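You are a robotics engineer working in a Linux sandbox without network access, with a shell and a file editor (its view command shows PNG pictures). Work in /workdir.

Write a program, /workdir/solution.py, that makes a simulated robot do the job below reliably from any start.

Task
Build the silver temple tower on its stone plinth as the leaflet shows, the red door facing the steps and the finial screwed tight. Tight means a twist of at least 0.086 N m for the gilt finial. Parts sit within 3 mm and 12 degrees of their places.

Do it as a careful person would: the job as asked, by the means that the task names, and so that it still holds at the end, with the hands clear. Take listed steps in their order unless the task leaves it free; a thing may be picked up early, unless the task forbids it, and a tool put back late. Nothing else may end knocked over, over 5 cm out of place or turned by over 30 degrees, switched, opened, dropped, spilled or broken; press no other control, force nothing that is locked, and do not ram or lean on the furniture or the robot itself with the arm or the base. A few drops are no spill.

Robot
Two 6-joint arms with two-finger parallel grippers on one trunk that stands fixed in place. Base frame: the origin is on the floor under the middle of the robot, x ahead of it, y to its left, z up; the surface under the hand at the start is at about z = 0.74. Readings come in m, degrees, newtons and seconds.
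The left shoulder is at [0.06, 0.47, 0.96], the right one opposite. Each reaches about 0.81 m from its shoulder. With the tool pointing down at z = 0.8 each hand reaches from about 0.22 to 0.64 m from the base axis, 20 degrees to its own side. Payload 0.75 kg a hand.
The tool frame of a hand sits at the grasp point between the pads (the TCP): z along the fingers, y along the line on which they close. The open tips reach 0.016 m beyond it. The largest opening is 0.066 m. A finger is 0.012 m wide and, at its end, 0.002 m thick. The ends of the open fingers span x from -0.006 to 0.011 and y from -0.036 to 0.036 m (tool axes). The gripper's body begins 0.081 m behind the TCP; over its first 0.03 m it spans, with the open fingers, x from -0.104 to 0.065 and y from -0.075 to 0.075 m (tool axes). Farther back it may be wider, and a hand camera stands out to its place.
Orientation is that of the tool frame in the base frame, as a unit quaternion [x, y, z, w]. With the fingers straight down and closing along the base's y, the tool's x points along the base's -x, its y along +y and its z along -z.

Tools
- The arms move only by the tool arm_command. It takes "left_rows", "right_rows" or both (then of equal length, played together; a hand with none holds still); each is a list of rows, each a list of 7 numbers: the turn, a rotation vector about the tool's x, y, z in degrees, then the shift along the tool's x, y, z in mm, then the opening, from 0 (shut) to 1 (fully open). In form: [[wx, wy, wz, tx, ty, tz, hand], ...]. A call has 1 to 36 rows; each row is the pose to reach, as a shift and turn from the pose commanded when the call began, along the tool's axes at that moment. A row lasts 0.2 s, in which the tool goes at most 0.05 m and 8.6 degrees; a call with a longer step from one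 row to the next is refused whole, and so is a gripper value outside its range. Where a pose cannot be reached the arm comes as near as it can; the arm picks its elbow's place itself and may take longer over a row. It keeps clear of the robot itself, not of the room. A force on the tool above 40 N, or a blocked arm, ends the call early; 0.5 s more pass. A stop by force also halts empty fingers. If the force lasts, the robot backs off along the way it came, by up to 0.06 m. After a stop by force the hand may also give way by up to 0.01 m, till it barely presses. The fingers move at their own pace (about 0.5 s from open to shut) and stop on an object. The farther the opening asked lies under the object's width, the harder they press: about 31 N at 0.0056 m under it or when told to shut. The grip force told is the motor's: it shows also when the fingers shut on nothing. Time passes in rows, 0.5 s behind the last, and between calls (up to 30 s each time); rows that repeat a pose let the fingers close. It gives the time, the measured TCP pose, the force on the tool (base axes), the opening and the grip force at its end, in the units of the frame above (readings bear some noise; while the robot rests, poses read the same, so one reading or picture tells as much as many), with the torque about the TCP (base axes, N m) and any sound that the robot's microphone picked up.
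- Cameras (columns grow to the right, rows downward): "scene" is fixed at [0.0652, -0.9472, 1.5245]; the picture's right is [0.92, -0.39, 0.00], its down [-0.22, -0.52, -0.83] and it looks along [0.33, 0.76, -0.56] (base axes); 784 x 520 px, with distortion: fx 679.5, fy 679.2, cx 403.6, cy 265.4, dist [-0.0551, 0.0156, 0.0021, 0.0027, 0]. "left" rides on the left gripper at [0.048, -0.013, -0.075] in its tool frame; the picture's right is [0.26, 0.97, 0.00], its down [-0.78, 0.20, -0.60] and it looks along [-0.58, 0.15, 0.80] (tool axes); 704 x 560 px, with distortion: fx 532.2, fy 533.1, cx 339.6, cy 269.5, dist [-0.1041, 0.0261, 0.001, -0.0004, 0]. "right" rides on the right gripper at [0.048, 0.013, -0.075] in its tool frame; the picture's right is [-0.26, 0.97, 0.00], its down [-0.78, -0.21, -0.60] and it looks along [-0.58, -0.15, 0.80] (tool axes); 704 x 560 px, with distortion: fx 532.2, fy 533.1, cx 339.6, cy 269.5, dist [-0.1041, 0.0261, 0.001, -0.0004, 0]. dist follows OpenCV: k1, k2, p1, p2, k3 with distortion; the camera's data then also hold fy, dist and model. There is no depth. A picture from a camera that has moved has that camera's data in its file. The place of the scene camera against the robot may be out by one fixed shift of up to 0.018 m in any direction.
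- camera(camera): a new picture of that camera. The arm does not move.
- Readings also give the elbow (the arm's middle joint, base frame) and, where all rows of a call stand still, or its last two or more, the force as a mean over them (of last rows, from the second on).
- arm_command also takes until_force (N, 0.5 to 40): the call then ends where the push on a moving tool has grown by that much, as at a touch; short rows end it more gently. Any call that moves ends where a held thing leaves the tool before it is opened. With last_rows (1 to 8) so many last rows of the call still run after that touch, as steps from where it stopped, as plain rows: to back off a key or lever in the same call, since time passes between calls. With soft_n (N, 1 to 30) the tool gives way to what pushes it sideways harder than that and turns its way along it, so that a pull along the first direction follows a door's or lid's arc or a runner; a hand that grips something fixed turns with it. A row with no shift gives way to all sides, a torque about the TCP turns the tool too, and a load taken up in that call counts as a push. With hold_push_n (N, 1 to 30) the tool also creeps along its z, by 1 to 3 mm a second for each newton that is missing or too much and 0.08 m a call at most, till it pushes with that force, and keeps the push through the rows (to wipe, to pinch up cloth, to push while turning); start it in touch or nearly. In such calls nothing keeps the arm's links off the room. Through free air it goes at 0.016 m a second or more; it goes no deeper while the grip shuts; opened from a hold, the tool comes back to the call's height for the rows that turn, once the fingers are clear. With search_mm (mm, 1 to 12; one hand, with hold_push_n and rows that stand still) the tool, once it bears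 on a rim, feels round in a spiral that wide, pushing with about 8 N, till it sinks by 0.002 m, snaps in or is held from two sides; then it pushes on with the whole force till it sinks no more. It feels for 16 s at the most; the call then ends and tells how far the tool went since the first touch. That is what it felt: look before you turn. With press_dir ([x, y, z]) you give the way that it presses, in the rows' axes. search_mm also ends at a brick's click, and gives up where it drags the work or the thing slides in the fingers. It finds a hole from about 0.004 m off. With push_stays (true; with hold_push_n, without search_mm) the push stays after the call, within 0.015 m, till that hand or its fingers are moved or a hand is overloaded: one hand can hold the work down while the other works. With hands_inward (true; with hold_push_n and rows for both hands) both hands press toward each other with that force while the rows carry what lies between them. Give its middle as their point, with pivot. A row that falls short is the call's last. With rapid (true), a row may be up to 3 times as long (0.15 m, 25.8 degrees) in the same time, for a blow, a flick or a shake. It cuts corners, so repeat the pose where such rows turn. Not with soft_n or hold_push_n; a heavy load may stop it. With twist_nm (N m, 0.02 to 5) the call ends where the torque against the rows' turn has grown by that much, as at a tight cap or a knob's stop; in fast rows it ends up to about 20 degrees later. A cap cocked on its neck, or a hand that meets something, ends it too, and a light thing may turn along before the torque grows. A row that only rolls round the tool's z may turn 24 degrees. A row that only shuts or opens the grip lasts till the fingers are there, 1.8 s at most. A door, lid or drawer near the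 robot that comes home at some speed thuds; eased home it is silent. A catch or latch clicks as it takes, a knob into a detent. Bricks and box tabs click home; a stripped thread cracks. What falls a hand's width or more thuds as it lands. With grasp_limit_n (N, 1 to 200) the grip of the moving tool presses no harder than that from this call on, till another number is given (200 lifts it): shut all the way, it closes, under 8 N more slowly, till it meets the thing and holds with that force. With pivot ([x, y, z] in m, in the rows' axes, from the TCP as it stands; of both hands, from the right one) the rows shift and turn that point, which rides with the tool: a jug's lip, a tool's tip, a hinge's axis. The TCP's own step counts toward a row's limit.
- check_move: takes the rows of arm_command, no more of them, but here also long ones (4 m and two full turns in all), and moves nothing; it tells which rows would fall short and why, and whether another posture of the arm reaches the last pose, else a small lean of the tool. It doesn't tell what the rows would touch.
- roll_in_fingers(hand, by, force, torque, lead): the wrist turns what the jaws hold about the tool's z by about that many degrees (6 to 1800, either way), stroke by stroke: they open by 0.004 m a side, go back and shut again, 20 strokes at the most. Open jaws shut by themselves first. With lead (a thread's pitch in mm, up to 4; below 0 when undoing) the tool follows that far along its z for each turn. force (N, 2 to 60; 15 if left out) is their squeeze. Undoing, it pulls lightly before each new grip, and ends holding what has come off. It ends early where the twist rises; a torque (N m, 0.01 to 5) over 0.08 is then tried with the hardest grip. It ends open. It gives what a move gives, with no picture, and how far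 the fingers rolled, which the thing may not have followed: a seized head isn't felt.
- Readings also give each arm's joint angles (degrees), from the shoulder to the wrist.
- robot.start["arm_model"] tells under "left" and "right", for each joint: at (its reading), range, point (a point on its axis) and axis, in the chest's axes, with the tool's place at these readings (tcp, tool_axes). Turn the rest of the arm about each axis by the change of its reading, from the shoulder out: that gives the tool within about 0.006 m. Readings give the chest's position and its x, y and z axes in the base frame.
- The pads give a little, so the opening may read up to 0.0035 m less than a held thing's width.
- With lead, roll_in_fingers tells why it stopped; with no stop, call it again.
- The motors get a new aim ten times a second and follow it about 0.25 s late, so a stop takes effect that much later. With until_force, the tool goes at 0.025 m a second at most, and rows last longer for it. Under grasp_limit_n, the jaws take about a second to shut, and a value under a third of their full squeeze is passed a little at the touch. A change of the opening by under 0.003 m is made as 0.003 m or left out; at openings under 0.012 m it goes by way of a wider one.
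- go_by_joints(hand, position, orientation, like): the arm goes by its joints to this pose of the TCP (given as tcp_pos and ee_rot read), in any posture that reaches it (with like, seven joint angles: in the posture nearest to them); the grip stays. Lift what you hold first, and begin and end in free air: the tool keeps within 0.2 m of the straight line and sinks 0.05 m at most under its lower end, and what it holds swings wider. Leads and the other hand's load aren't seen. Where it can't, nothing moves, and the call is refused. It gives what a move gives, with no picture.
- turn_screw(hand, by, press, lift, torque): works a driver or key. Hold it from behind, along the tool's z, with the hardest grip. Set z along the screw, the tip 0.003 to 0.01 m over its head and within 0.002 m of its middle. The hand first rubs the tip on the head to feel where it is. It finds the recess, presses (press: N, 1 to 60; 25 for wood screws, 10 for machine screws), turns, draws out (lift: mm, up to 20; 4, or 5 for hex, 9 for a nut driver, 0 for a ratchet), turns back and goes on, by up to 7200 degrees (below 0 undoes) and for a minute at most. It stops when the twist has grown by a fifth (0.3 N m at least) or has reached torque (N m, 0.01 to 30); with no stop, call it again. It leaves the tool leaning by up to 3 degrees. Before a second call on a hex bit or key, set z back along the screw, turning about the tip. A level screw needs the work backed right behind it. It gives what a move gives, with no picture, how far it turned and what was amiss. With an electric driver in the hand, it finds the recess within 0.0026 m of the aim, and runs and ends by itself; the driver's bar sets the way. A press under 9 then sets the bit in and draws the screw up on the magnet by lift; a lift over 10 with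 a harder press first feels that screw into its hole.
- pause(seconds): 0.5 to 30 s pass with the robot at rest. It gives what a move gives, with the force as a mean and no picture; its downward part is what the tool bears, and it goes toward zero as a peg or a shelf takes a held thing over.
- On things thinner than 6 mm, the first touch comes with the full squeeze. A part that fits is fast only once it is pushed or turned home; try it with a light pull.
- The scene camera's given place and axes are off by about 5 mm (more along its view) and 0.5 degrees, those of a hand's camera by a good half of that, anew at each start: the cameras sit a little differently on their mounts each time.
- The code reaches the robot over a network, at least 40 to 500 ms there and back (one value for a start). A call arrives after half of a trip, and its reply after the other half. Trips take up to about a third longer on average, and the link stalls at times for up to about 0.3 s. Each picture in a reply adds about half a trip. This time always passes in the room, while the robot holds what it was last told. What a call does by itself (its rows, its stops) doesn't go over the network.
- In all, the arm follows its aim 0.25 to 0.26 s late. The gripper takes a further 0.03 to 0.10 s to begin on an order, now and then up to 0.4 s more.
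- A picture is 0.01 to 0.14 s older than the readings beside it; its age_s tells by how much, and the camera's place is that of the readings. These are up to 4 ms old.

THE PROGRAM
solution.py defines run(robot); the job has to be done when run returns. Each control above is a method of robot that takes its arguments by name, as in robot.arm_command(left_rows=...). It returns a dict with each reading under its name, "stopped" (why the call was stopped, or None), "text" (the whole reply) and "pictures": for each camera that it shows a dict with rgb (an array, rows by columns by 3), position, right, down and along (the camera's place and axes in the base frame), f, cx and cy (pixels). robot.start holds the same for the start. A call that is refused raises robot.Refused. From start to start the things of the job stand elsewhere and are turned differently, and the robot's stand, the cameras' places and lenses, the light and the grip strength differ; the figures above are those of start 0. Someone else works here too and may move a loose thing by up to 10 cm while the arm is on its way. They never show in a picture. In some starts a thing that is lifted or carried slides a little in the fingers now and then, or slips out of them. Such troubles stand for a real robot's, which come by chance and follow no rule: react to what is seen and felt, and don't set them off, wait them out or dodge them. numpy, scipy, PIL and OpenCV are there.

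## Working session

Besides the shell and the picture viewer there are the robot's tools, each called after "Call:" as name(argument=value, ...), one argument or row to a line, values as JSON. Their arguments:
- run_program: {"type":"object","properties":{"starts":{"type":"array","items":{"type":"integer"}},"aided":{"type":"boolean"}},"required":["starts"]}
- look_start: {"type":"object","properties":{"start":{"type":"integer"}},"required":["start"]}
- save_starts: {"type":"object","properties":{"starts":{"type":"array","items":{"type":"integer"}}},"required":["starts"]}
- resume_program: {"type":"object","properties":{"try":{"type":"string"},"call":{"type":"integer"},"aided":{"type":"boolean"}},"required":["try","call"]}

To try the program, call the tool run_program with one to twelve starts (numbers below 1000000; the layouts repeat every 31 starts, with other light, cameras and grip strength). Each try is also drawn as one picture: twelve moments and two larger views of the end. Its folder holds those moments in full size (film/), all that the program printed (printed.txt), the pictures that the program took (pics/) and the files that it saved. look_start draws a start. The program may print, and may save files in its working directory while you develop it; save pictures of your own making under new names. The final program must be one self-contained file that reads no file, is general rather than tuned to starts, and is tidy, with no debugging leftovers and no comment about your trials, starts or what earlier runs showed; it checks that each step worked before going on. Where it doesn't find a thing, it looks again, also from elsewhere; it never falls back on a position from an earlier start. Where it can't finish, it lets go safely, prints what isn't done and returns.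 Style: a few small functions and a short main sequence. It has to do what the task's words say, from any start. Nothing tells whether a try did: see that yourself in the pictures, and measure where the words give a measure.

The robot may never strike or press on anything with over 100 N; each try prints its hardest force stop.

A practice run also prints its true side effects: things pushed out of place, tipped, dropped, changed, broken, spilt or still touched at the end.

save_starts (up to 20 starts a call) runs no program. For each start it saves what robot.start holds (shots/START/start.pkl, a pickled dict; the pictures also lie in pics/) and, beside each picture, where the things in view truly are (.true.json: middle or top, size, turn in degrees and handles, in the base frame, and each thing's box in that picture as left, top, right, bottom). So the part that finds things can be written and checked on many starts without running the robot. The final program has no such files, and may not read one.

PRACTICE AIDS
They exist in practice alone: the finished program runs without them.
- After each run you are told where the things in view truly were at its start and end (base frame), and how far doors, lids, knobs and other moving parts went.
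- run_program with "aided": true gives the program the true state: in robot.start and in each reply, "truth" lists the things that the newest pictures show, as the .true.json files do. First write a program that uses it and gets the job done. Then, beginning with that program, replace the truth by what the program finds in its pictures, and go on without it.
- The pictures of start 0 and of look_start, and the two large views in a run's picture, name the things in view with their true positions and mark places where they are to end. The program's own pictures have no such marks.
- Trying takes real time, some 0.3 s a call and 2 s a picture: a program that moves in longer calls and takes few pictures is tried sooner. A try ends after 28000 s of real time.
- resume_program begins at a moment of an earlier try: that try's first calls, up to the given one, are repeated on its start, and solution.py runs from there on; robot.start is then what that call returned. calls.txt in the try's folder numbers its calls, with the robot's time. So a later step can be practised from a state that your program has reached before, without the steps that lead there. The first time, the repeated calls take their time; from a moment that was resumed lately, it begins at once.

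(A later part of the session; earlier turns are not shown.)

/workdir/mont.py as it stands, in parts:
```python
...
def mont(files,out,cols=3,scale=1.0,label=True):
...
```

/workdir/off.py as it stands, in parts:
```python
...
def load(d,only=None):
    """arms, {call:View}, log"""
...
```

```bash
cd /workdir && sed -n 800,1160p solution.py
```

```text
    for (point, views), flipped in itertools.product(zip(marks.points, marks.witnesses()), (False, True)):
        if shape is not FINIAL and len(views) > 2 and norm((known - point)[:, :2], axis=1).min() > 0.012:
            holes = shift(*point) @ spin(2, azimuth) @ spin(1, tilt) @ spin(2, yaw)
            poses = holes @ shift(z=-shape.height) @ shape.resting(flipped)
            best = shape.evidence(views, poses, 2)[0].argmax()
            pose, quality = shape.fit(views, poses[best], [0.0005, 0.0005, 0.0005, 2, 2, 2], 1)
            fits.append((pose, quality - 0.1 * (flipped != bevelled(views, holes[best]))))
    pose, quality = max(fits, key=lambda fit: fit[1], default=(None, 0))
    return [Thing(shape, pose)] if quality > CRISP else []


def covered(bench, margin):
    """Map of where the job's known things are, grown by the margin."""
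    ours = np.zeros(PLANE.shape[:2], np.uint8)
    for corners in [thing.corners() for thing in bench.things] + [footprint(bench.plinth)]:
        paint(ours, corners, 1)
    return cv2.dilate(ours, disc(margin))


def odd_spots(bench, views, shape):
    """Spots of the table, about as big as this shape, whose colour no known thing explains."""
    plane, size = table_grid(CELL, shape.half), shape.half / CELL / 2
    odd = top_view(views, plane) @ (GILT if shape in (FINIAL, SPACER) else GREY)
    odd *= (covered(bench, 0.006) == 0) & (plane[..., 0] > 0.17)
    if bench.ground is not None:
        odd *= bench.ground < TABLE + (0.01 if shape is FINIAL else TRACE / 2)
    odd = cv2.GaussianBlur(odd, (0, 0), size) - cv2.GaussianBlur(odd, (0, 0), 3 * size)
    return plane[tuple(peaks(odd, 11, 0.02).T)]


def find_stray(bench, views, shape):
    """A thing that shows no hole: the finial, or a part that has fallen on its side."""
    dx, dy, yaw = np.mgrid[-0.009:0.01:0.003, -0.009:0.01:0.003, 0:360:12].reshape(3, -1)
    fits = []
    for spot in odd_spots(bench, views, shape)[:8]:
        shown = [view for view in views if view.shows(spot)]
        poses = standing(spot[0] + dx, spot[1] + dy, yaw) @ shape.on_side()
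        total, seen = shape.evidence(shown, poses)
        tries = [shape.fit(shown, pose, [0.001, 0.001, 0, 0, 0, 4], 1) for pose in poses[np.argsort(-total)[:3]]]
        tries += [shape.fit(shown, standing(*spot[:2], 0), [0.003, 0.003, 0, 0, 0, 0], 3)] * shape.round
        fits += [(pose, (quality - np.mean(total / (seen + 1))) * len(shown) ** 0.5) for pose, quality in tries]
    pose, score = max(fits, key=lambda fit: fit[1], default=(None, 0))
    return [Thing(shape, pose)] if score > 1.95 else []


def survey(bench):
    """Looks the table over with both hands and notes where everything is."""
    views = []
    for arm, joints in itertools.product(bench.arms, SURVEY):
        bench.travel(arm, joints)
        views.append(arm.look())
    identify(bench, views)


def shows_wood(view, height):
    """Where the view shows bare wood behind the plane at this height, and where it shows that plane at all."""
    tones, shown = against_wood(view, PLANE + UP * height)
    tones, shown = cv2.medianBlur(tones, 5), cv2.erode(shown.astype(np.uint8), disc(0.006))
    edges = cv2.morphologyEx(tones.mean(-1), cv2.MORPH_GRADIENT, np.ones((3, 3)))
    return shown * (tones.std(-1) < 0.075) * (edges < 0.12), shown


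def find_ground(bench, views):
    """Heights of the surroundings: bare wood, a trace more where nothing may be put, and other people's things."""
    votes, seen = np.sum([shows_wood(view, 0) for view in views], 0)
    bare = ((votes > 0.6 * seen) & (seen > 1)) | covered(bench, 0.016)
    bare = cv2.morphologyEx(bare, cv2.MORPH_CLOSE, disc(0.002))
    labels, x = cv2.connectedComponents(bare, connectivity=4)[1], PLANE[..., 0]
    table = labels == np.bincount(labels[bare > 0]).argmax()
    foreign = ~cv2.morphologyEx(bare, cv2.MORPH_CLOSE, disc(0.006)).astype(bool) & (x > np.percentile(x[table], 3))
    for thing in bench.things:
        foreign &= norm(PLANE - thing.middle(), axis=-1) > 0.05
    tall = np.full(x.shape, 0.022)
    for height in (0.022, 0.034, 0.046):
        tall[~np.any([cv2.erode(shows_wood(view, height)[0], disc(0.002)) for view in views], 0)] = height + 0.012
    leaflet = (x - x[covered(bench, 0) > 0].max() - 0.015) * 1.4
    tall = np.where(leaflet > 0, np.maximum(leaflet, 0.058), tall)
    return np.float32(TABLE + np.where(foreign, tall, TRACE * (~table | (x < 0.2))))


def sits(bench, views):
    """Whether the views show the part whose turn it is on the tower; the shrine room shows by hiding the gilt rod."""
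    shape, place = bench.todo[0], bench.plinth @ shift(z=bench.level())
    if shape is SHRINE:
        rod = carry(place, box_points((-0.004, -0.004, 0.003), (0.004, 0.004, 0.009), 0.002))
        gilt = [np.percentile(sample(view.tones, view.project(rod)) @ GILT, 80)
                for view in views if view.shows(rod).all()]
        return np.median(gilt or [1]) < 0.19
    steps = [0.001, 0.001, 0.0015, 0, 0, 0] if shape is FINIAL else [0.001, 0.001, 0.0005, 0, 0, 2]
    pose, quality = shape.fit(views, place, steps, 1)
    return quality > (CRISP if len(views) > 1 else 0.25)


def missing(bench):
    """The kinds of things that are still to be built in but are not known to be on the table."""
    return [shape for shape in dict.fromkeys(bench.todo)
            if sum(thing.shape is shape for thing in bench.things) < bench.todo.count(shape)]


def identify(bench, views):
    if bench.ground is None:
        Marks(views, bench.arms)
    marks = Marks(views)
    bench.things = find_parts(bench, views, marks)
    bench.plinth = find_plinth(views)
    if bench.todo[0] in missing(bench) and sits(bench, views):
        bench.todo = bench.todo[1:]
    for shape in missing(bench):
        bench.things += find_perched(bench, marks, shape) or find_stray(bench, views, shape)
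    ground = find_ground(bench, views)
    bench.ground = ground if bench.ground is None else np.minimum(ground, bench.ground)
    bench.surveyed, bench.placed = True, False


def look_at(bench, target, eyes):
    """A view of the target from the first of these places that a hand's camera can get to, if any."""
    heights, rays = Heights(bench), np.linspace(eyes, target - [0.02, 0, 0.015], 30)
    eyes = eyes[~((rays[..., 0] < STAND_FRONT) & (rays[..., 2] < STAND_TOP)).any(0)]
    turns = pointing(*np.mgrid[0:360:15, -10:60:10].reshape(2, -1))
    arms = sorted(bench.arms, key=lambda arm: norm(arm.shoulder[:3, 3] - target))
    for least, eye, arm in itertools.product((11, 0), eyes, arms):
        tools = shift(*(eye - (turns @ arm.mount)[:, :3, 3]).T) @ turns
        x, y, z = carry(inv(tools @ arm.mount), [target])[:, 0].T
        joints = arm.joints_for(tools[np.hypot(x, y + 0.12 * z) < 0.12 * z])
        joints = joints[(leeway(joints) > least) & heights.clear(arm, joints, WIDEST, roomy=True)]
        if len(joints):
            bench.travel(arm, min(joints, key=lambda each: abs(each - arm.goal).max()))
            return arm.look()
    return None


def redness(view, pose):
    """How much redder than its top the shrine room is where a door in its -y face would be."""
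    door = box_points((-0.002, -SHRINE.half, 0.007), (0.002, -SHRINE.half, 0.015), 0.002)
    top = box_points((-0.012, -0.012, SHRINE.height), (0.012, 0.012, SHRINE.height), 0.008)
    return np.subtract(*(np.median(sample(view.tones, view.project(carry(pose, points))) @ RED)
                         for points in (door, top)))


def find_door(bench, shrine):
    """Looks at the shrine room's faces in turn and, once sure, turns its pose so that the door is toward -y."""
    faces, plain = shrine.pose @ spin(2, np.arange(0, 360, 90)), []
    for k in np.argsort(faces[:, 0, 1])[::-1]:
        eyes = carry(faces[k], [[x, y, z] for y, z in ((-0.11, 0.17), (-0.08, 0.17), (-0.13, 0.25))
                                for x in (0, 0.06, -0.06)])
        view = look_at(bench, shrine.middle(), eyes)
        with suppress(Mishap):
            face = refit(SHRINE, view, faces[k])
            if redness(view, face) > 0.25:
                shrine.pose, shrine.door_known = face, True
                return True
            plain.append(k)
    if len(plain) == 3:
        shrine.pose, shrine.door_known = np.delete(faces, plain, 0)[0], True
    return shrine.door_known


def refit(shape, view, pose):
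    """The exact pose of a thing that should be near this one, standing or lying."""
    if view is None:
        raise Mishap(f"the {shape.name} cannot be looked at")
    turn = 0 if shape.round and pose[2, 2] > 0.7 else 3 if shape.round else 2
    found, quality = shape.fit([view], pose, [0.002, 0.002, 0, 0, 0, turn], 3)
    if quality < (FAINT if shape is SLAB else CRISP):
        raise Mishap(f"the {shape.name} is not where it should be")
    return found


# ---------------------------------------------------------------- planning how to carry things

@dataclass
class Move:
    """A way to carry a thing: the arm, the tool's pose in the thing's frame, and the pose the thing is to get."""
    arm: Arm
    hand: np.ndarray
    opening: float
    askew: bool = False
    goal: np.ndarray = None
    ease: float = 12


def hold(thing, azimuth, tilt, short=0.0):
    """Tool pose in the thing's frame, with the fingertips just clear of the table and of the plane of its foot.

    A short hold takes a standing thing only by the part that is nearest to the hand.
    """
    tool, shape = pointing(azimuth, tilt), thing.shape
    tips = carry(tool, [[-0.003, 0, 0.016], [0.009, 0, 0.016]])
    axis, foot = thing.pose[:3, 2], thing.pose[:3, 3]
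    widest = carry(thing.pose, shape.outline[shape.outline[:, 0] == shape.half])[:, 2].min()
    spot = np.r_[foot[:2], max(widest, TABLE + (0.008 if shape is SHRINE else 0.002)) - tips[:, 2].min()]
    if thing.lying():
        spot[:2] += axis[:2] / norm(axis[:2]) ** 2 * (0.0015 - ((spot + tips - foot) @ axis).min())
    elif shape is FINIAL:
        spot[:2] -= tool[:2, 2] * short * 0.02
    else:
        spot[:2] -= (tips.mean(0) + (tips[0] - tips[1]) * np.clip(tilt / 110, -0.35, 0.35))[:2]
        spot[:2] -= tool[:2, 2] * short * shape.half
    return inv(thing.pose) @ shift(*spot) @ tool


def holds(bench, thing, tilts, skews=(0,), room=0.014, short=0.0):
    """The ways of holding the thing, with so much room between the open pads, as moves without a goal."""
    thing = thing.levelled()
    if thing.lying():
        azimuths = yaw_of(thing.pose @ spin(1, -90)) + np.array([0, 180])
    else:
        azimuths = yaw_of(thing.pose) + np.arange(0, 360, 30 if thing.shape.round else 90)
    widths = [2 * thing.shape.half * abs(spin(2, skew)[0, :2]).sum() for skew in skews]
    return [Move(arm, hold(thing, azimuth + skew, tilt, short), min(width + room, WIDEST), skew != 0 or short > 0)
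            for skew, width in zip(skews, widths) if width < WIDEST - 0.007
            for tilt in tilts for azimuth in azimuths for arm in bench.arms]


def takeable(heights, thing, moves):
    """Those of the moves that can begin where the thing is with the pads about level, the easy ones first."""
    moves = [move for move in moves if abs((thing.pose @ move.hand)[2, 1]) < 0.37]
    ease = [min(heights.ease(move.arm, thing.pose @ move.hand, move.opening)[0], move.ease, 6) for move in moves]
    return [moves[k] for k in np.argsort(np.negative(ease), kind="stable") if ease[k]]


def grasps(bench, heights, thing):
    """The ways of taking the thing where it is: the usual ones or else ever more awkward ones, more with each retry."""
    awkward = [(FINE_TILTS, {skew, -skew}, 0.01, short) for short in (0, 0.45) for skew in (0, 9, 18, 27, 36)]
    moves = []
    for manner in [(TABLE_TILTS,), *awkward]:
        moves += takeable(heights, thing, holds(bench, thing, *manner))
        if len(moves) > 3 * bench.retries():
            break
    return moves


def toward(heights, moves, goals, rise=HOVER):
    """Each of the moves that reaches one of the goals, led to the first goal that it reaches with ease."""
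    for move in moves:
        for some in np.array_split(goals, len(goals) // 300 + 1):
            ease = heights.ease(move.arm, some @ move.hand, move.opening, rise)
            if ease.any():
                yield replace(move, goal=some[ease.argmax()], ease=ease.max())
                break


def free_poses(heights, thing):
    """The thing's pose carried to free spots of the table, the nearest first, in all turns."""
    spots, (x, y, _) = table_grid(0.025, 0).reshape(-1, 3), thing.levelled().middle()
    spots = spots[np.argsort(norm(spots - thing.middle(), axis=1))]
    turns = spin(2, np.arange(0, 360, 24)) @ shift(-x, -y) @ thing.levelled().pose
    poses = (shift(spots[:, 0], spots[:, 1])[:, None] @ turns).reshape(-1, 4, 4)
    half, height = thing.shape.half, thing.shape.height
    body = carry(poses, box_points((-half, -half, 0), (half, half, height), 0.025))
    return poses[heights.under(body, 0.016).max(1) < TABLE + TRACE / 2]


def starts_for(heights, thing, moves):
    """The free poses from which one of the moves could begin."""
    poses = free_poses(heights, thing)
    fine = np.zeros(len(poses), bool)
    for move in moves:
        fine[~fine] = heights.ease(move.arm, poses[~fine] @ move.hand, move.opening) > 5
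    return poses[fine]


def first_move(bench, heights, thing, moves):
    """One of the moves if it can begin where the thing is, or else one that takes it nearer to such a start."""
    for move in takeable(heights, thing, bench.varied(moves)):
        return move
    firsts = bench.varied(grasps(bench, heights, thing))
    for _ in range(2 if firsts else 0):
        starts = starts_for(heights, thing, moves)
        for move in toward(heights, firsts, starts):
            return move
        moves = list(toward(heights, holds(bench, thing, TABLE_TILTS), starts))
    raise Mishap(f"the {thing.shape.name} cannot be taken where it is")


def topplings(bench, heights, thing):
    """The moves that tip an overturned thing most of the way back, to be let go a little above a free spot."""
    spots = free_poses(heights, Thing(TERRACE, standing(*thing.middle()[:2], 0)))
    releases = spots @ shift(z=0.052) @ pointing(0, -75)
    moves = [led for move in holds(bench, thing, (50, 45))
             for led in toward(heights, [move], releases @ inv(move.hand))]
    return [move for move in moves if move.goal[2, 2] > 0.5]


def toward_rod(bench, thing):
    """The next move that takes the thing onto the rod or nearer to that; a lying finial is stood up first."""
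    heights, upright = Heights(bench, thing), thing
    if thing.overturned():
        return first_move(bench, heights, thing, topplings(bench, heights, thing))
    if thing.lying():
        upright = Thing(thing.shape, standing(*thing.middle()[:2], 0))
    turns = np.arange(0, 360, 30 if thing.shape is FINIAL else 360 if thing.shape is SHRINE else 90)
    goals = bench.plinth @ standing(0, 0, turns, bench.level())
    moves = holds(bench, upright, (0,) if thing.shape is FINIAL else ROD_TILTS)
    moves = list(toward(Heights(bench, thing, tower=False), moves, goals, ABOVE - bench.level()))
    moves = [move for move in moves if move.ease > 7] or moves
    if thing.lying():
        moves = list(toward(heights, holds(bench, thing, RIGHTING_TILTS), starts_for(heights, upright, moves)))
    return first_move(bench, heights, thing, moves)


def aside(bench, thing, allowed):
    """The next move that takes the thing to a free spot of which the function allows the pose."""
    heights = Heights(bench, thing)
    poses = free_poses(heights, thing)
    moves = list(toward(heights, holds(bench, thing, TABLE_TILTS), poses[allowed(poses)]))
    return first_move(bench, heights, thing, moves)


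# ---------------------------------------------------------------- picking up and setting down

def check_grip(arm, shape, askew=False):
    if not 2 * shape.half - 0.005 < arm.opening < 2 * shape.half * (1.42 if askew else 1) + 0.003:
        raise Mishap(f"the {shape.name} is not between the pads, which are {arm.opening * 1000:.0f} mm apart")


def check_hold(arm):
    """Measures how the thing lies between the pads, and gives the view with the thing left out."""
    held = arm.held
    check_grip(arm, held.shape)
    view = arm.look()
    tool = arm.tool(view.joints)
    across = abs(held.pose[1, :3]).argmax()
    steps = np.r_[[0.0012] * 3, 0, 0, 0]
    steps[across], steps[3 + across] = 0.0003, 2
    pose, quality = held.shape.fit([view], tool @ held.pose, steps, own_axes=True)
    if quality < (CRISP if held.shape is FINIAL else FAINT):
        raise Mishap(f"the {held.shape.name} has shifted in the fingers")
    held.pose = inv(tool) @ pose
    view.hide(carry(tool, held.corners()))
    return view


def pick(bench, thing, move):
    """Takes a close look at the thing, grips it and lifts it a little."""
    arm = move.arm
    hover = lifted(thing.pose @ move.hand, move.opening)
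    if hover[2, 0] < -0.1:
        eyes = carry(shift(*thing.middle()) @ spin(2, np.arange(0, 360, 60)), [[0.05, 0, 0.17], [0.1, 0, 0.25]])
        view = look_at(bench, thing.middle(), eyes.swapaxes(0, 1).reshape(-1, 3))
    else:
        bench.travel(arm, arm.joints_for(hover))
        view = arm.look()
    thing.pose = refit(thing.shape, view, thing.pose)
    grasp, opening = thing.pose @ move.hand, move.opening
    bench.travel(arm, arm.joints_for(lifted(grasp, opening)))
    arm.set_grip(opening)
    for height in (0.012, 0):
        arm.glide(lifted(grasp, opening, height))
        arm.settle(lifted(grasp, opening, height), 0.001, 4)
    miss = between(arm.tool(), grasp)[:3]
    if norm(miss) > 0.005:
        raise Mishap(f"the hand does not get to the {thing.shape.name}")
    arm.set_grip(0)
    check_grip(arm, thing.shape, move.askew)
    arm.held, arm.origin = Thing(thing.shape, shift(miss[0], 0, miss[2]) @ inv(move.hand), thing.door_known), thing.pose
    bench.things.remove(thing)
    arm.glide(lifted(grasp, opening))


def let_go(arm, rise):
```

```bash
cd /workdir && sed -n 1160,1520p solution.py
```

```text
def let_go(arm, rise):
    """Opens the fingers and draws the hand straight up."""
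    arm.set_grip(min(arm.opening + 0.016, WIDEST))
    arm.held = None
    arm.glide(shift(z=rise) @ arm.tool(arm.goal), 0.02)
    arm.set_grip(WIDEST)


def set_down(bench, arm, goal):
    bench.travel(arm, arm.joints_for(shift(z=HOVER) @ goal @ inv(arm.held.pose)))
    check_grip(arm, arm.held.shape, askew=True)
    for height in (0.012, 0):
        release = shift(z=height) @ goal @ inv(arm.held.pose)
        arm.glide(release)
        arm.settle(release, 0.001, 2)
    bench.things.append(Thing(arm.held.shape, goal, arm.held.door_known))
    let_go(arm, HOVER)


# ---------------------------------------------------------------- threading parts onto the rod

def tool_over(arm, goal, height, x=0.0, y=0.0):
    """Tool pose that has the held part over its goal, with its foot at this height over the table."""
    return shift(x, y, TABLE + height - goal[2, 3]) @ goal @ inv(arm.held.pose)


def foot_height(arm):
    return (arm.tool() @ arm.held.pose)[2, 3] - TABLE


def sight_rod(bench, arm, goal):
    """Finds the rod's tip from two sides with the part in hand, and gives the goal as it then lies."""
    view = check_hold(arm)
    room = cv2.erode(view.open, np.ones((31, 31)), borderValue=0)
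    tip = carry(bench.plinth, [UP * STUD.height, UP * 0.2])
    offsets = (spin(2, np.arange(0, 360, 20))[:, None, :2, 0] * np.c_[0.025:0.1:0.01]).reshape(-1, 2)
    tools = tool_over(arm, goal, ABOVE, *offsets.T)
    joints = arm.joints_for(tools)
    shown = sample(room, view.project(carry(arm.tool(view.joints) @ inv(tools), tip))).min(1) > 0.9
    costs = norm(offsets, axis=1) + 0.006 * np.clip(7 - leeway(joints), 0, 7)
    pairs = list(itertools.combinations(np.flatnonzero(shown & Heights(bench).clear(arm, joints, arm.opening)), 2))
    if not pairs:
        raise Mishap("the rod cannot be seen past the part")
    first, second = offsets[list(min(pairs, key=lambda pair: (
        costs[list(pair)].sum() / norm(offsets[pair[0]] - offsets[pair[1]]) ** 0.6)))]
    bench.travel(arm, arm.joints_for(tool_over(arm, goal, ABOVE)))
    views = []
    for offset in (first, second):
        arm.glide(tool_over(arm, goal, ABOVE, *offset), 0.02)
        views.append(check_hold(arm))
    end = STUD.on(CAP, 0.205) if arm.held.shape is FINIAL else STUD.on(ROD, bench.level())
    pose, quality = end.fit(views, bench.plinth, [0.001, 0.001, 0, 0, 0, 0], 5)
    if quality < FAINT:
        raise Mishap("the rod is not where it should be")
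    goal, bench.plinth = pose @ inv(bench.plinth) @ goal, pose
    return goal


def dab(arm, goal, ledge, radii):
    """Dabs at growing distances round the goal until the part sinks past the ledge; gives the goal that did it."""
    offsets = [(0, 0)] + [spin(2, turn + 30 * k)[:2, 0] * radius
                          for k, radius in enumerate(radii) for turn in (0, 180, 60, 240, 120, 300)]
    for offset in offsets:
        trial = shift(*offset) @ goal
        arm.glide(tool_over(arm, trial, ledge + 0.004))
        arm.settle(tool_over(arm, trial, ledge + 0.004), tries=10)
        for depth in (0.008, 0.012):
            arm.dip(foot_height(arm) - ledge + depth)
            if foot_height(arm) < ledge - 0.005:
                return trial
        arm.glide(tool_over(arm, trial, ledge + 0.004))
    raise Mishap(f"the {arm.held.shape.name} does not go onto the rod")


def lower(arm, goal, level):
    """Slides the threaded part down the rod, with one more push wherever it lags."""
    for height in np.linspace(0.2, level - 0.001, int((0.21 - level) / 0.035) + 2)[1:]:
        arm.glide(tool_over(arm, goal, height), 0.008)
        if foot_height(arm) > height + 0.003:
            arm.glide(tool_over(arm, goal, height - 0.005))
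        if foot_height(arm) > height + 0.008:
            raise Mishap(f"the {arm.held.shape.name} sticks on the rod")


def thread(bench, arm, goal):
    """Leads the held part over the stud and the rod's shoulder, and down onto the tower."""
    goal = sight_rod(bench, arm, goal)
    arm.glide(tool_over(arm, goal, ABOVE - 0.005), 0.02)
    arm.settle(tool_over(arm, goal, ABOVE - 0.005), 0.001)
    check_hold(arm)
    before, aim = arm.held.pose, shift(*arm.bias) @ goal
    goal = dab(arm, aim, STUD.height, (0.0014, 0.0024, 0.003))
    arm.bias += 0.6 * (goal - aim)[:2, 3]
    check_hold(arm)
    if norm(between(before, arm.held.pose) / [0.003, 0.003, 0.006, 6, 6, 6]) > 1:
        raise Mishap(f"the {arm.held.shape.name} has been pushed back in the fingers")
    arm.held.pose = before
    if arm.held.shape is not FINIAL:
        lower(arm, dab(arm, goal, ROD.height, (0.0008, 0.0016)), bench.level())
    let_go(arm, ABOVE + 0.015 - bench.level())
    if not sits(bench, [inspect(bench)]):
        raise Mishap(f"the {bench.todo[0].name} is not to be seen on the tower")
    bench.todo = bench.todo[1:]


def inspect(bench):
    """Looks at the tower from above and aside, takes the plinth's pose anew, and gives the view."""
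    eyes = carry(bench.plinth @ spin(2, np.arange(15, 360, 30)), [[0.12, 0, 0.37], [0.17, 0, 0.34]])
    eyes = eyes[np.argsort([min(norm(arm.tool()[:3, 3] - eye) for arm in bench.arms) for eye in eyes[:, 0]])]
    view = look_at(bench, bench.plinth[:3, 3] + UP * bench.level() * 0.6, np.vstack([eyes[:, 0], eyes[:, 1]]))
    bench.plinth = refit(SLAB, view, bench.plinth)
    return view


# ---------------------------------------------------------------- screwing the finial tight

def wrist_over(arm, point, height, roll):
    """Joints that have the hand upright over the point, its wrist rolled by this much against the thread's sense."""
    joints = arm.joints_for(shift(*point[:2], TABLE + height) @ pointing(0, 0))
    return np.r_[joints[:5], -roll * SENSE[arm.side][5]]


def grip_finial(bench, arm):
    """Rolls the open hand back, sighting the finial from two sides on the way, and grips it low down."""
    pose, views = bench.plinth @ shift(z=bench.level() + 0.002), []
    arm.set_grip(AJAR)
    for roll in (0, STROKE / 2):
        arm.roll(wrist_over(arm, pose[:, 3], GRIP_HEIGHT, roll), 23)
        views.append(arm.look())
    pose, quality = FINIAL.fit(views, pose, [0.001, 0.001, 0.001, 0, 0, 0], 3)
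    if quality < FAINT:
        raise Mishap("the finial is not on the stud")
    bench.plinth[:2, 3] = pose[:2, 3]
    for height in GRIP_HEIGHT + np.array([0, 0.0005, 0.001, 0.002]):
        arm.settle(arm.tool(wrist_over(arm, pose[:, 3], height, STROKE / 2)), 0.0006, 5)
        if arm.tool()[2, 3] > TABLE + GRIP_HEIGHT - 0.0015:
            break
    arm.set_grip(0)
    check_grip(arm, FINIAL)


def stroke(bench, arm, friction):
    """Turns the finial on, in short steps once it bears on the crown block; tells whether it has got tight."""
    roll, twists = STROKE / 2, [0] * 8
    while roll > -STROKE / 2 and min(twists[-8:]) < BEARING:
        roll = max(roll - (40 if twists[-1] < BEARING and roll < STROKE / 2 else 12), -STROKE / 2)
        twists.append(arm.roll(wrist_over(arm, bench.plinth[:, 3], GRIP_HEIGHT - 0.003, roll), 10.5) - friction)
        check_grip(arm, FINIAL)
        if np.mean(twists[-2:]) > 1.45 * TIGHT or np.mean(twists[-6:]) > 1.2 * TIGHT:
            return True
    return False


def tighten(bench):
    """Measures the friction of the empty wrist, then screws the finial down stroke by stroke."""
    rod = bench.plinth[:, 3]
    arm = max(bench.arms, key=lambda arm: leeway(wrist_over(arm, rod, GRIP_HEIGHT, 0)))
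    bench.travel(arm, wrist_over(arm, rod, GRIP_HEIGHT + 0.04, 0))
    arm.glide(arm.tool(wrist_over(arm, rod, GRIP_HEIGHT, 0)))
    friction = np.mean([arm.roll(wrist_over(arm, rod, GRIP_HEIGHT, -roll), 10.5) for roll in range(15, 100, 15)])
    for _ in range(14):
        grip_finial(bench, arm)
        if stroke(bench, arm, friction):
            bench.tight = True
            return
    raise Mishap("the finial does not get tight")


# ---------------------------------------------------------------- bringing the plinth within reach

def shoulder_gap(bench, points):
    return np.min([norm(points[..., :2] - arm.shoulder[:2, 3], axis=-1) for arm in bench.arms], 0)


def sweep_gap(bench, step, points):
    """How far the points lie from the area that the plinth sweeps in this step."""
    corners = footprint(bench.plinth)[:, :2]
    outline = cv2.convexHull(np.vstack([corners, corners + step]).astype(np.float32))
    return np.array([-cv2.pointPolygonTest(outline, point[:2], True) for point in points])


def in_the_way(bench, step):
    gaps = sweep_gap(bench, step, [thing.middle() for thing in bench.things])
    return [thing for thing, gap in zip(bench.things, gaps) if gap < thing.shape.half * 1.4 + 0.012 and step.any()]


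def cut_off(bench, step, ways):
    """How many things could be taken in none of their ways once the whole tower stands where this step leads."""
    future = copy.copy(bench)
    future.plinth, future.todo = shift(*step) @ bench.plinth, [FINIAL]
    heights, moved = Heights(future, *bench.things), in_the_way(bench, step)
    return sum(not any(takeable(heights, thing, [move]) for move in moves)
               for thing, moves in ways.items() if moves and thing not in moved)


def rod_grips(bench, heights, step):
    way = shift(*np.linspace(0, step, 5).T) @ bench.plinth
    for skew, tilt, turn, arm in itertools.product((0, 8, -8), (45, 50, 40, 36), (0, 90, 180, 270), bench.arms):
        hand = shift(z=0.065) @ pointing(turn + skew, tilt) @ shift(z=-0.006)
        if heights.ease(arm, way @ hand, 0.04, ABOVE - 0.05).all():
            yield Move(arm, hand, 0.04)


def plan_slide(bench):
    """The shortest free slide after which a hand can stand upright over the rod and no part is cut off."""
    steps = np.mgrid[-16:17, -16:17].reshape(2, -1).T * 0.0125
    ends, heights = shift(*steps.T) @ bench.plinth, Heights(bench, *bench.things, tower=False)
    near = shoulder_gap(bench, ends[..., 3]) < REACH - 0.01 * steps.any(1)
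    free = heights.under(carry(ends, footprint(np.eye(4))), 0.01).max(1) < TABLE + TRACE / 2
    steps = steps[near & (free | ~steps.any(1))]
    plans, ways = [], {thing: grasps(bench, heights, thing) for thing in bench.things}
    for step in sorted(steps, key=lambda step: norm(step) + 0.04 * len(in_the_way(bench, step))):
        move = next(rod_grips(bench, heights, step), None) if step.any() else None
        if move or not step.any():
            plans.append((cut_off(bench, step, ways), step, move))
            if plans[-1][0] == 0 or len(plans) > 60:
                break
    if not plans:
        raise Mishap("the plinth cannot be brought within reach")
    return min(plans, key=lambda plan: plan[0])[1:]


def slide_plinth(bench):
    """Clears the way, takes the rod low down and slides the plinth along the table."""
    step, move = plan_slide(bench)
    bench.placed = move is None
    if bench.placed:
        return
    for thing in in_the_way(bench, step)[:1]:
        margin = thing.shape.half * 1.4 + 0.035
        return carry_out(bench, thing, aside(bench, thing, lambda poses: (
            (sweep_gap(bench, step, poses[..., 3]) > margin) & (shoulder_gap(bench, poses[..., 3]) < 0.6))))
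    arm, lift = move.arm, shift(z=ABOVE - 0.05)
    bench.travel(arm, arm.joints_for(lift @ bench.plinth @ move.hand))
    grasp = refit(SLAB, arm.look(), bench.plinth) @ move.hand
    arm.set_grip(0.04)
    arm.settle(lift @ grasp, 0.001, 3)
    arm.glide(grasp)
    arm.settle(grasp, 0.001, 3)
    arm.set_grip(0)
    check_grip(arm, ROD)
    end = shift(*step) @ grasp
    arm.glide(end, 0.006)
    arm.glide(shift(*(end - arm.tool())[:2, 3]) @ end, 0.006)
    pose = arm.tool() @ inv(move.hand)
    bench.plinth = standing(*carry(pose, [UP * 0.065])[0, :2], yaw_of(pose))
    arm.follow([arm.joints])
    arm.set_grip(0.04)
    arm.glide(lift @ bench.plinth @ move.hand, 0.02)
    arm.set_grip(WIDEST)
    inspect(bench)
    bench.placed = shoulder_gap(bench, bench.plinth[:3, 3]) < REACH


# ---------------------------------------------------------------- the job

def carry_out(bench, thing, move):
    pick(bench, thing, move)
    if norm((move.goal - bench.plinth)[:2, 3]) < 0.01:
        thread(bench, move.arm, move.goal)
    else:
        set_down(bench, move.arm, move.goal)
        if move.askew or (thing.pose[2, 2] < 0.7 and thing.shape is not FINIAL):
            bench.things[-1].sure = bench.surveyed = False


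def next_part(bench):
    """Takes the part whose turn it is one move farther."""
    things = [thing for thing in bench.things if thing.shape is bench.todo[0]]
    if not things:
        raise Mishap(f"the {bench.todo[0].name} is not to be seen")
    thing = min(things, key=lambda thing: norm(thing.middle() - bench.plinth[:3, 3]))
    if thing.shape is SHRINE and thing.pose[2, 2] > 0.7 and not (thing.door_known or find_door(bench, thing)):
        move = aside(bench, thing, lambda poses: shoulder_gap(bench, poses[..., 3]) < 0.45)
    else:
        move = toward_rod(bench, thing)
    carry_out(bench, thing, move)


def put_back(bench, arm):
    """Leaves a held part on the rod if it is threaded already, or else near where it was taken from."""
    x, y, z = (inv(bench.plinth) @ arm.tool() @ arm.held.pose)[:3, 3]
    if np.hypot(x, y) < 0.005 and z < ROD.height - 0.005:
        return arm.glide(shift(z=bench.level() + 0.001 - z) @ arm.tool(), 0.008)
    arm.glide(shift(z=ABOVE + 0.01 - z if np.hypot(x, y) < 0.08 else 0.02) @ arm.tool())
    heights, move = Heights(bench), Move(arm, inv(arm.held.pose), min(arm.opening + 0.016, WIDEST))
    spots = free_poses(heights, Thing(arm.held.shape, arm.origin))
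    set_down(bench, arm, next(toward(heights, [move], spots), replace(move, goal=arm.origin)).goal)


def free_hands(bench):
    """After a mishap, gets the hands empty and up from the table; everything is then looked over again."""
    for arm in bench.arms:
        arm.anchor()
        if arm.held and arm.opening > 0.004:
            put_back(bench, arm)
        arm.held = None
        arm.set_grip(min(max(arm.opening + 0.014, AJAR), WIDEST))
        tool = arm.tool(arm.goal)
        rise = bench.summit() + TABLE + 0.04 - tool[2, 3]
        if rise > 0:
            near = norm((tool - bench.plinth)[:2, 3]) < 0.04
            arm.glide(lifted(tool, arm.grip, rise if near else min(rise, HOVER)), 0.02)
        arm.set_grip(WIDEST)
    bench.todo = bench.todo or [FINIAL]
    bench.upset = bench.surveyed = False


def advance(bench):
    if bench.upset:
        free_hands(bench)
    elif not bench.surveyed:
        survey(bench)
    elif not bench.placed and bench.level() < 0.05:
        slide_plinth(bench)
    elif bench.todo:
        next_part(bench)
    else:
        tighten(bench)


def begin(bench):
    for arm in bench.arms:
        arm.glide(shift(z=max(1.09 - arm.tool()[2, 3], 0.001)) @ arm.tool(), 0.03)
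    for arm in bench.arms:
        arm.anchor()
        arm.follow([REST])


def work(bench):
    """Advances the job step by step; after a mishap it starts afresh from what is then to be seen."""
    for _ in range(150):
        try:
            advance(bench)
        except (Mishap, bench.robot.Refused) as mishap:
            print(f"Trying again, as {mishap}.")
            bench.upset = True
            bench.mishaps.append(len(bench.todo))
        if bench.tight or bench.retries() > 6:
            return


def withdraw(bench):
    try:
        free_hands(bench)
        bench.travel(bench.arms[0], REST)
    except (Mishap, bench.robot.Refused) as mishap:
        print(f"The arms are not back at rest, as {mishap}.")


def run(robot):
    bench = Bench(robot)
    begin(bench)
    work(bench)
    undone = [f"the {shape.name} is not on the tower" for shape in bench.todo] + ["the finial is not tight"]
    withdraw(bench)
    print("The tower is built and the finial is tight." if bench.tight else f"Not done: {', '.join(undone)}.")
```

```bash
cd /workdir && ls runs/035_start411/pics | grep png | sort -n | tail -14; tail -5 runs/035_start411/calls.txt; cat mont.py
```

```text
1278_right.png
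1280_right.png
1296_right.png
1298_right.png
1314_right.png
1316_right.png
1333_right.png
1335_right.png
1352_right.png
1354_right.png
1369_right.png
1371_right.png
1386_right.png
1388_right.png
1333 2770.4 s go_by_joints
1334 2771.9 s arm_command
1335 2773.9 s arm_command
1336 2776.3 s arm_command
1337 2780.9 s arm_command
import sys,cv2,numpy as np
def mont(files,out,cols=3,scale=1.0,label=True):
    ims=[]
    for f in files:
        a=cv2.imread(f) if isinstance(f,str) else f
        a=cv2.resize(a,None,fx=scale,fy=scale,interpolation=cv2.INTER_AREA if scale<1 else cv2.INTER_CUBIC)
        if label and isinstance(f,str): cv2.putText(a,f.split('/')[-1][:-4],(4,a.shape[0]-6),0,0.5,(0,255,0),1)
        ims.append(a)
    h=max(i.shape[0] for i in ims); w=max(i.shape[1] for i in ims)
    rows=-(-len(ims)//cols); M=np.zeros((rows*h,cols*w,3),np.uint8)
    for k,a in enumerate(ims): M[k//cols*h:k//cols*h+a.shape[0],k%cols*w:k%cols*w+a.shape[1]]=a
    cv2.imwrite(out,M)
if __name__=='__main__': mont(sys.argv[3:],'v/a.png',int(sys.argv[1]),float(sys.argv[2]))
```

```bash
cd /workdir && ls runs/035_start411/pics | grep png | sort -n | tail -40 | tr '\n' ' '; P=runs/035_start411/pics; python3 mont.py 3 0.75 $P/1260_*.png $P/1243_*.png 2>/dev/null; L=$(ls $P | grep png | sort -n | tail -26 | head -9 | sed "s#^#$P/#"); python3 mont.py 3 0.7 $L; ls -la v/a.png
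```

```text
1175_left.png 1177_left.png 1179_left.png 1182_left.png 1184_left.png 1187_left.png 1189_left.png 1191_left.png 1193_left.png 1198_right.png 1200_right.png 1202_right.png 1205_right.png 1207_right.png 1210_right.png 1212_right.png 1214_right.png 1217_right.png 1221_left.png 1239_right.png 1247_right.png 1250_right.png 1252_right.png 1254_right.png 1259_right.png 1265_left.png 1278_right.png 1280_right.png 1296_right.png 1298_right.png 1314_right.png 1316_right.png 1333_right.png 1335_right.png 1352_right.png 1354_right.png 1369_right.png 1371_right.png 1386_right.png 1388_right.png -rw-r--r-- 1 agent agent 2200754 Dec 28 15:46 v/a.png
```

View /workdir/v/a.png

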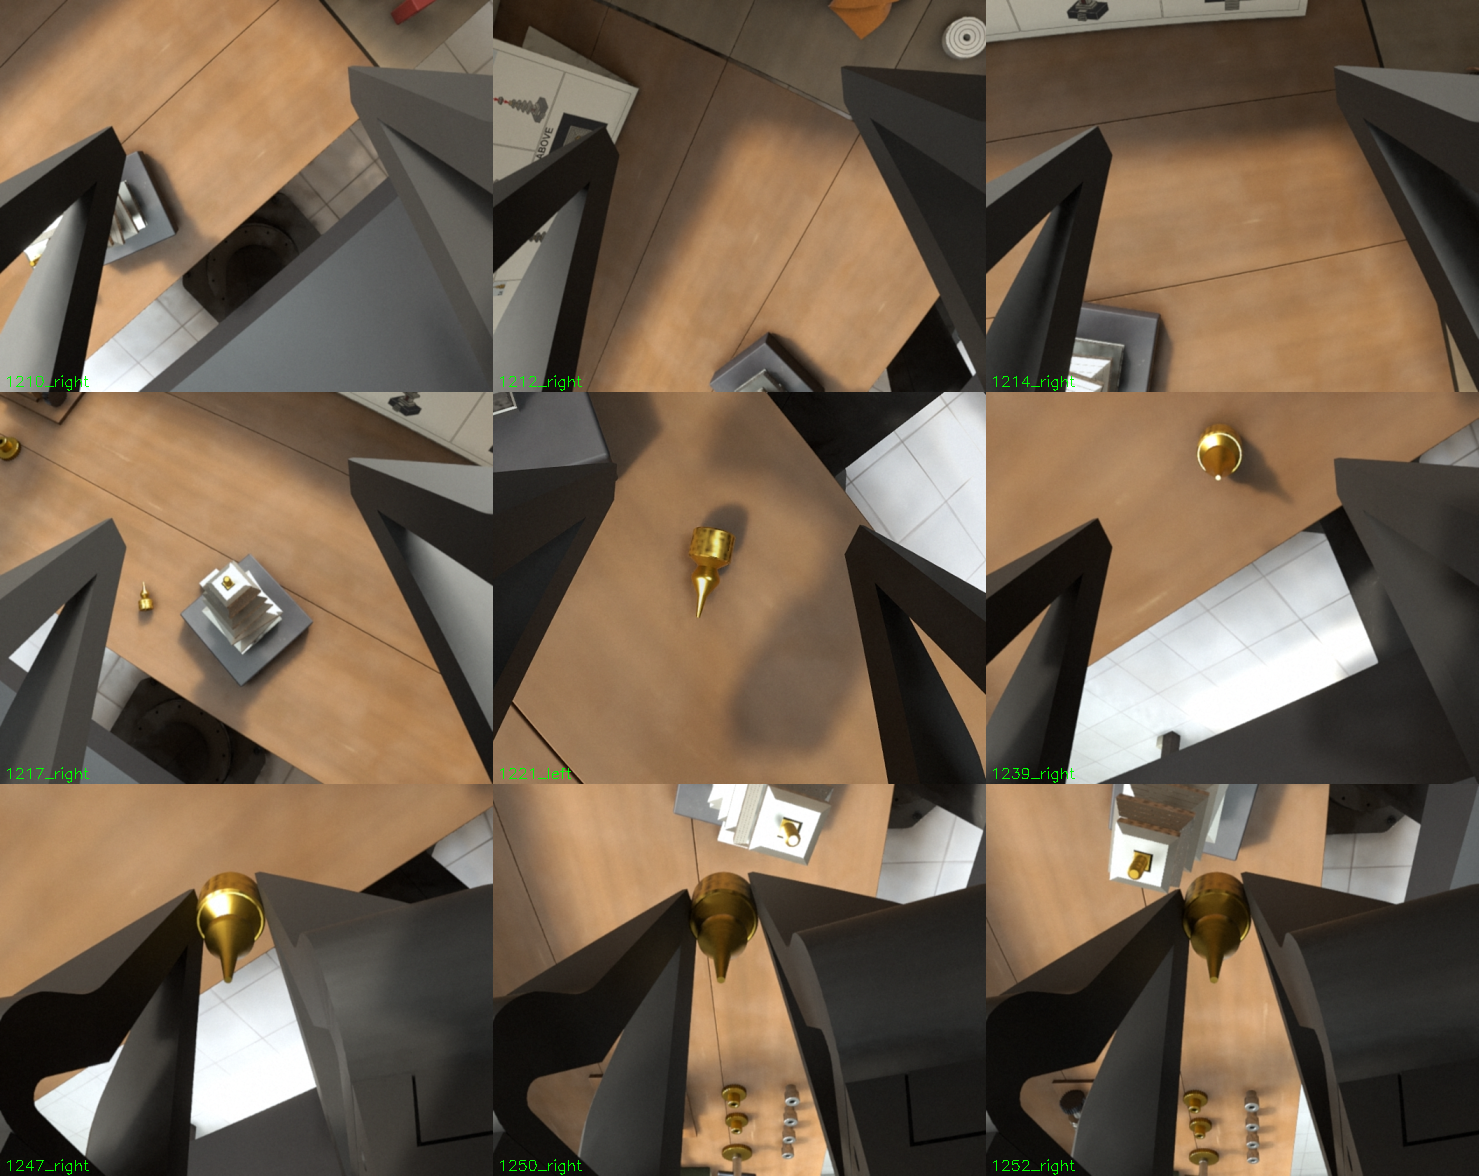

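```bash
cd /workdir && cat > lastinsp.py <<'E'
import sys,glob,json,os,cv2,numpy as np
from mont import mont
ims=[]
for d in sorted(glob.glob(f'runs/{sys.argv[1]}_start*')):
    fs=sorted(glob.glob(d+'/pics/*.png'),key=lambda f:int(os.path.basename(f).split('_')[0]))
    best=None
    for f in fs[::-1]:
        j=json.load(open(f[:-4]+'.json'))
        if j['position'][2]>1.07: best=f;break
    a=cv2.imread(best)[40:380,190:490].copy()
    cv2.putText(a,d[-3:]+' '+os.path.basename(best)[:-4],(4,14),0,0.5,(0,255,0),1)
    ims.append(a)
mont(ims,'v/a.png',4,1.25)
E
python3 lastinsp.py 035 && echo ok
```

```text
ok
```

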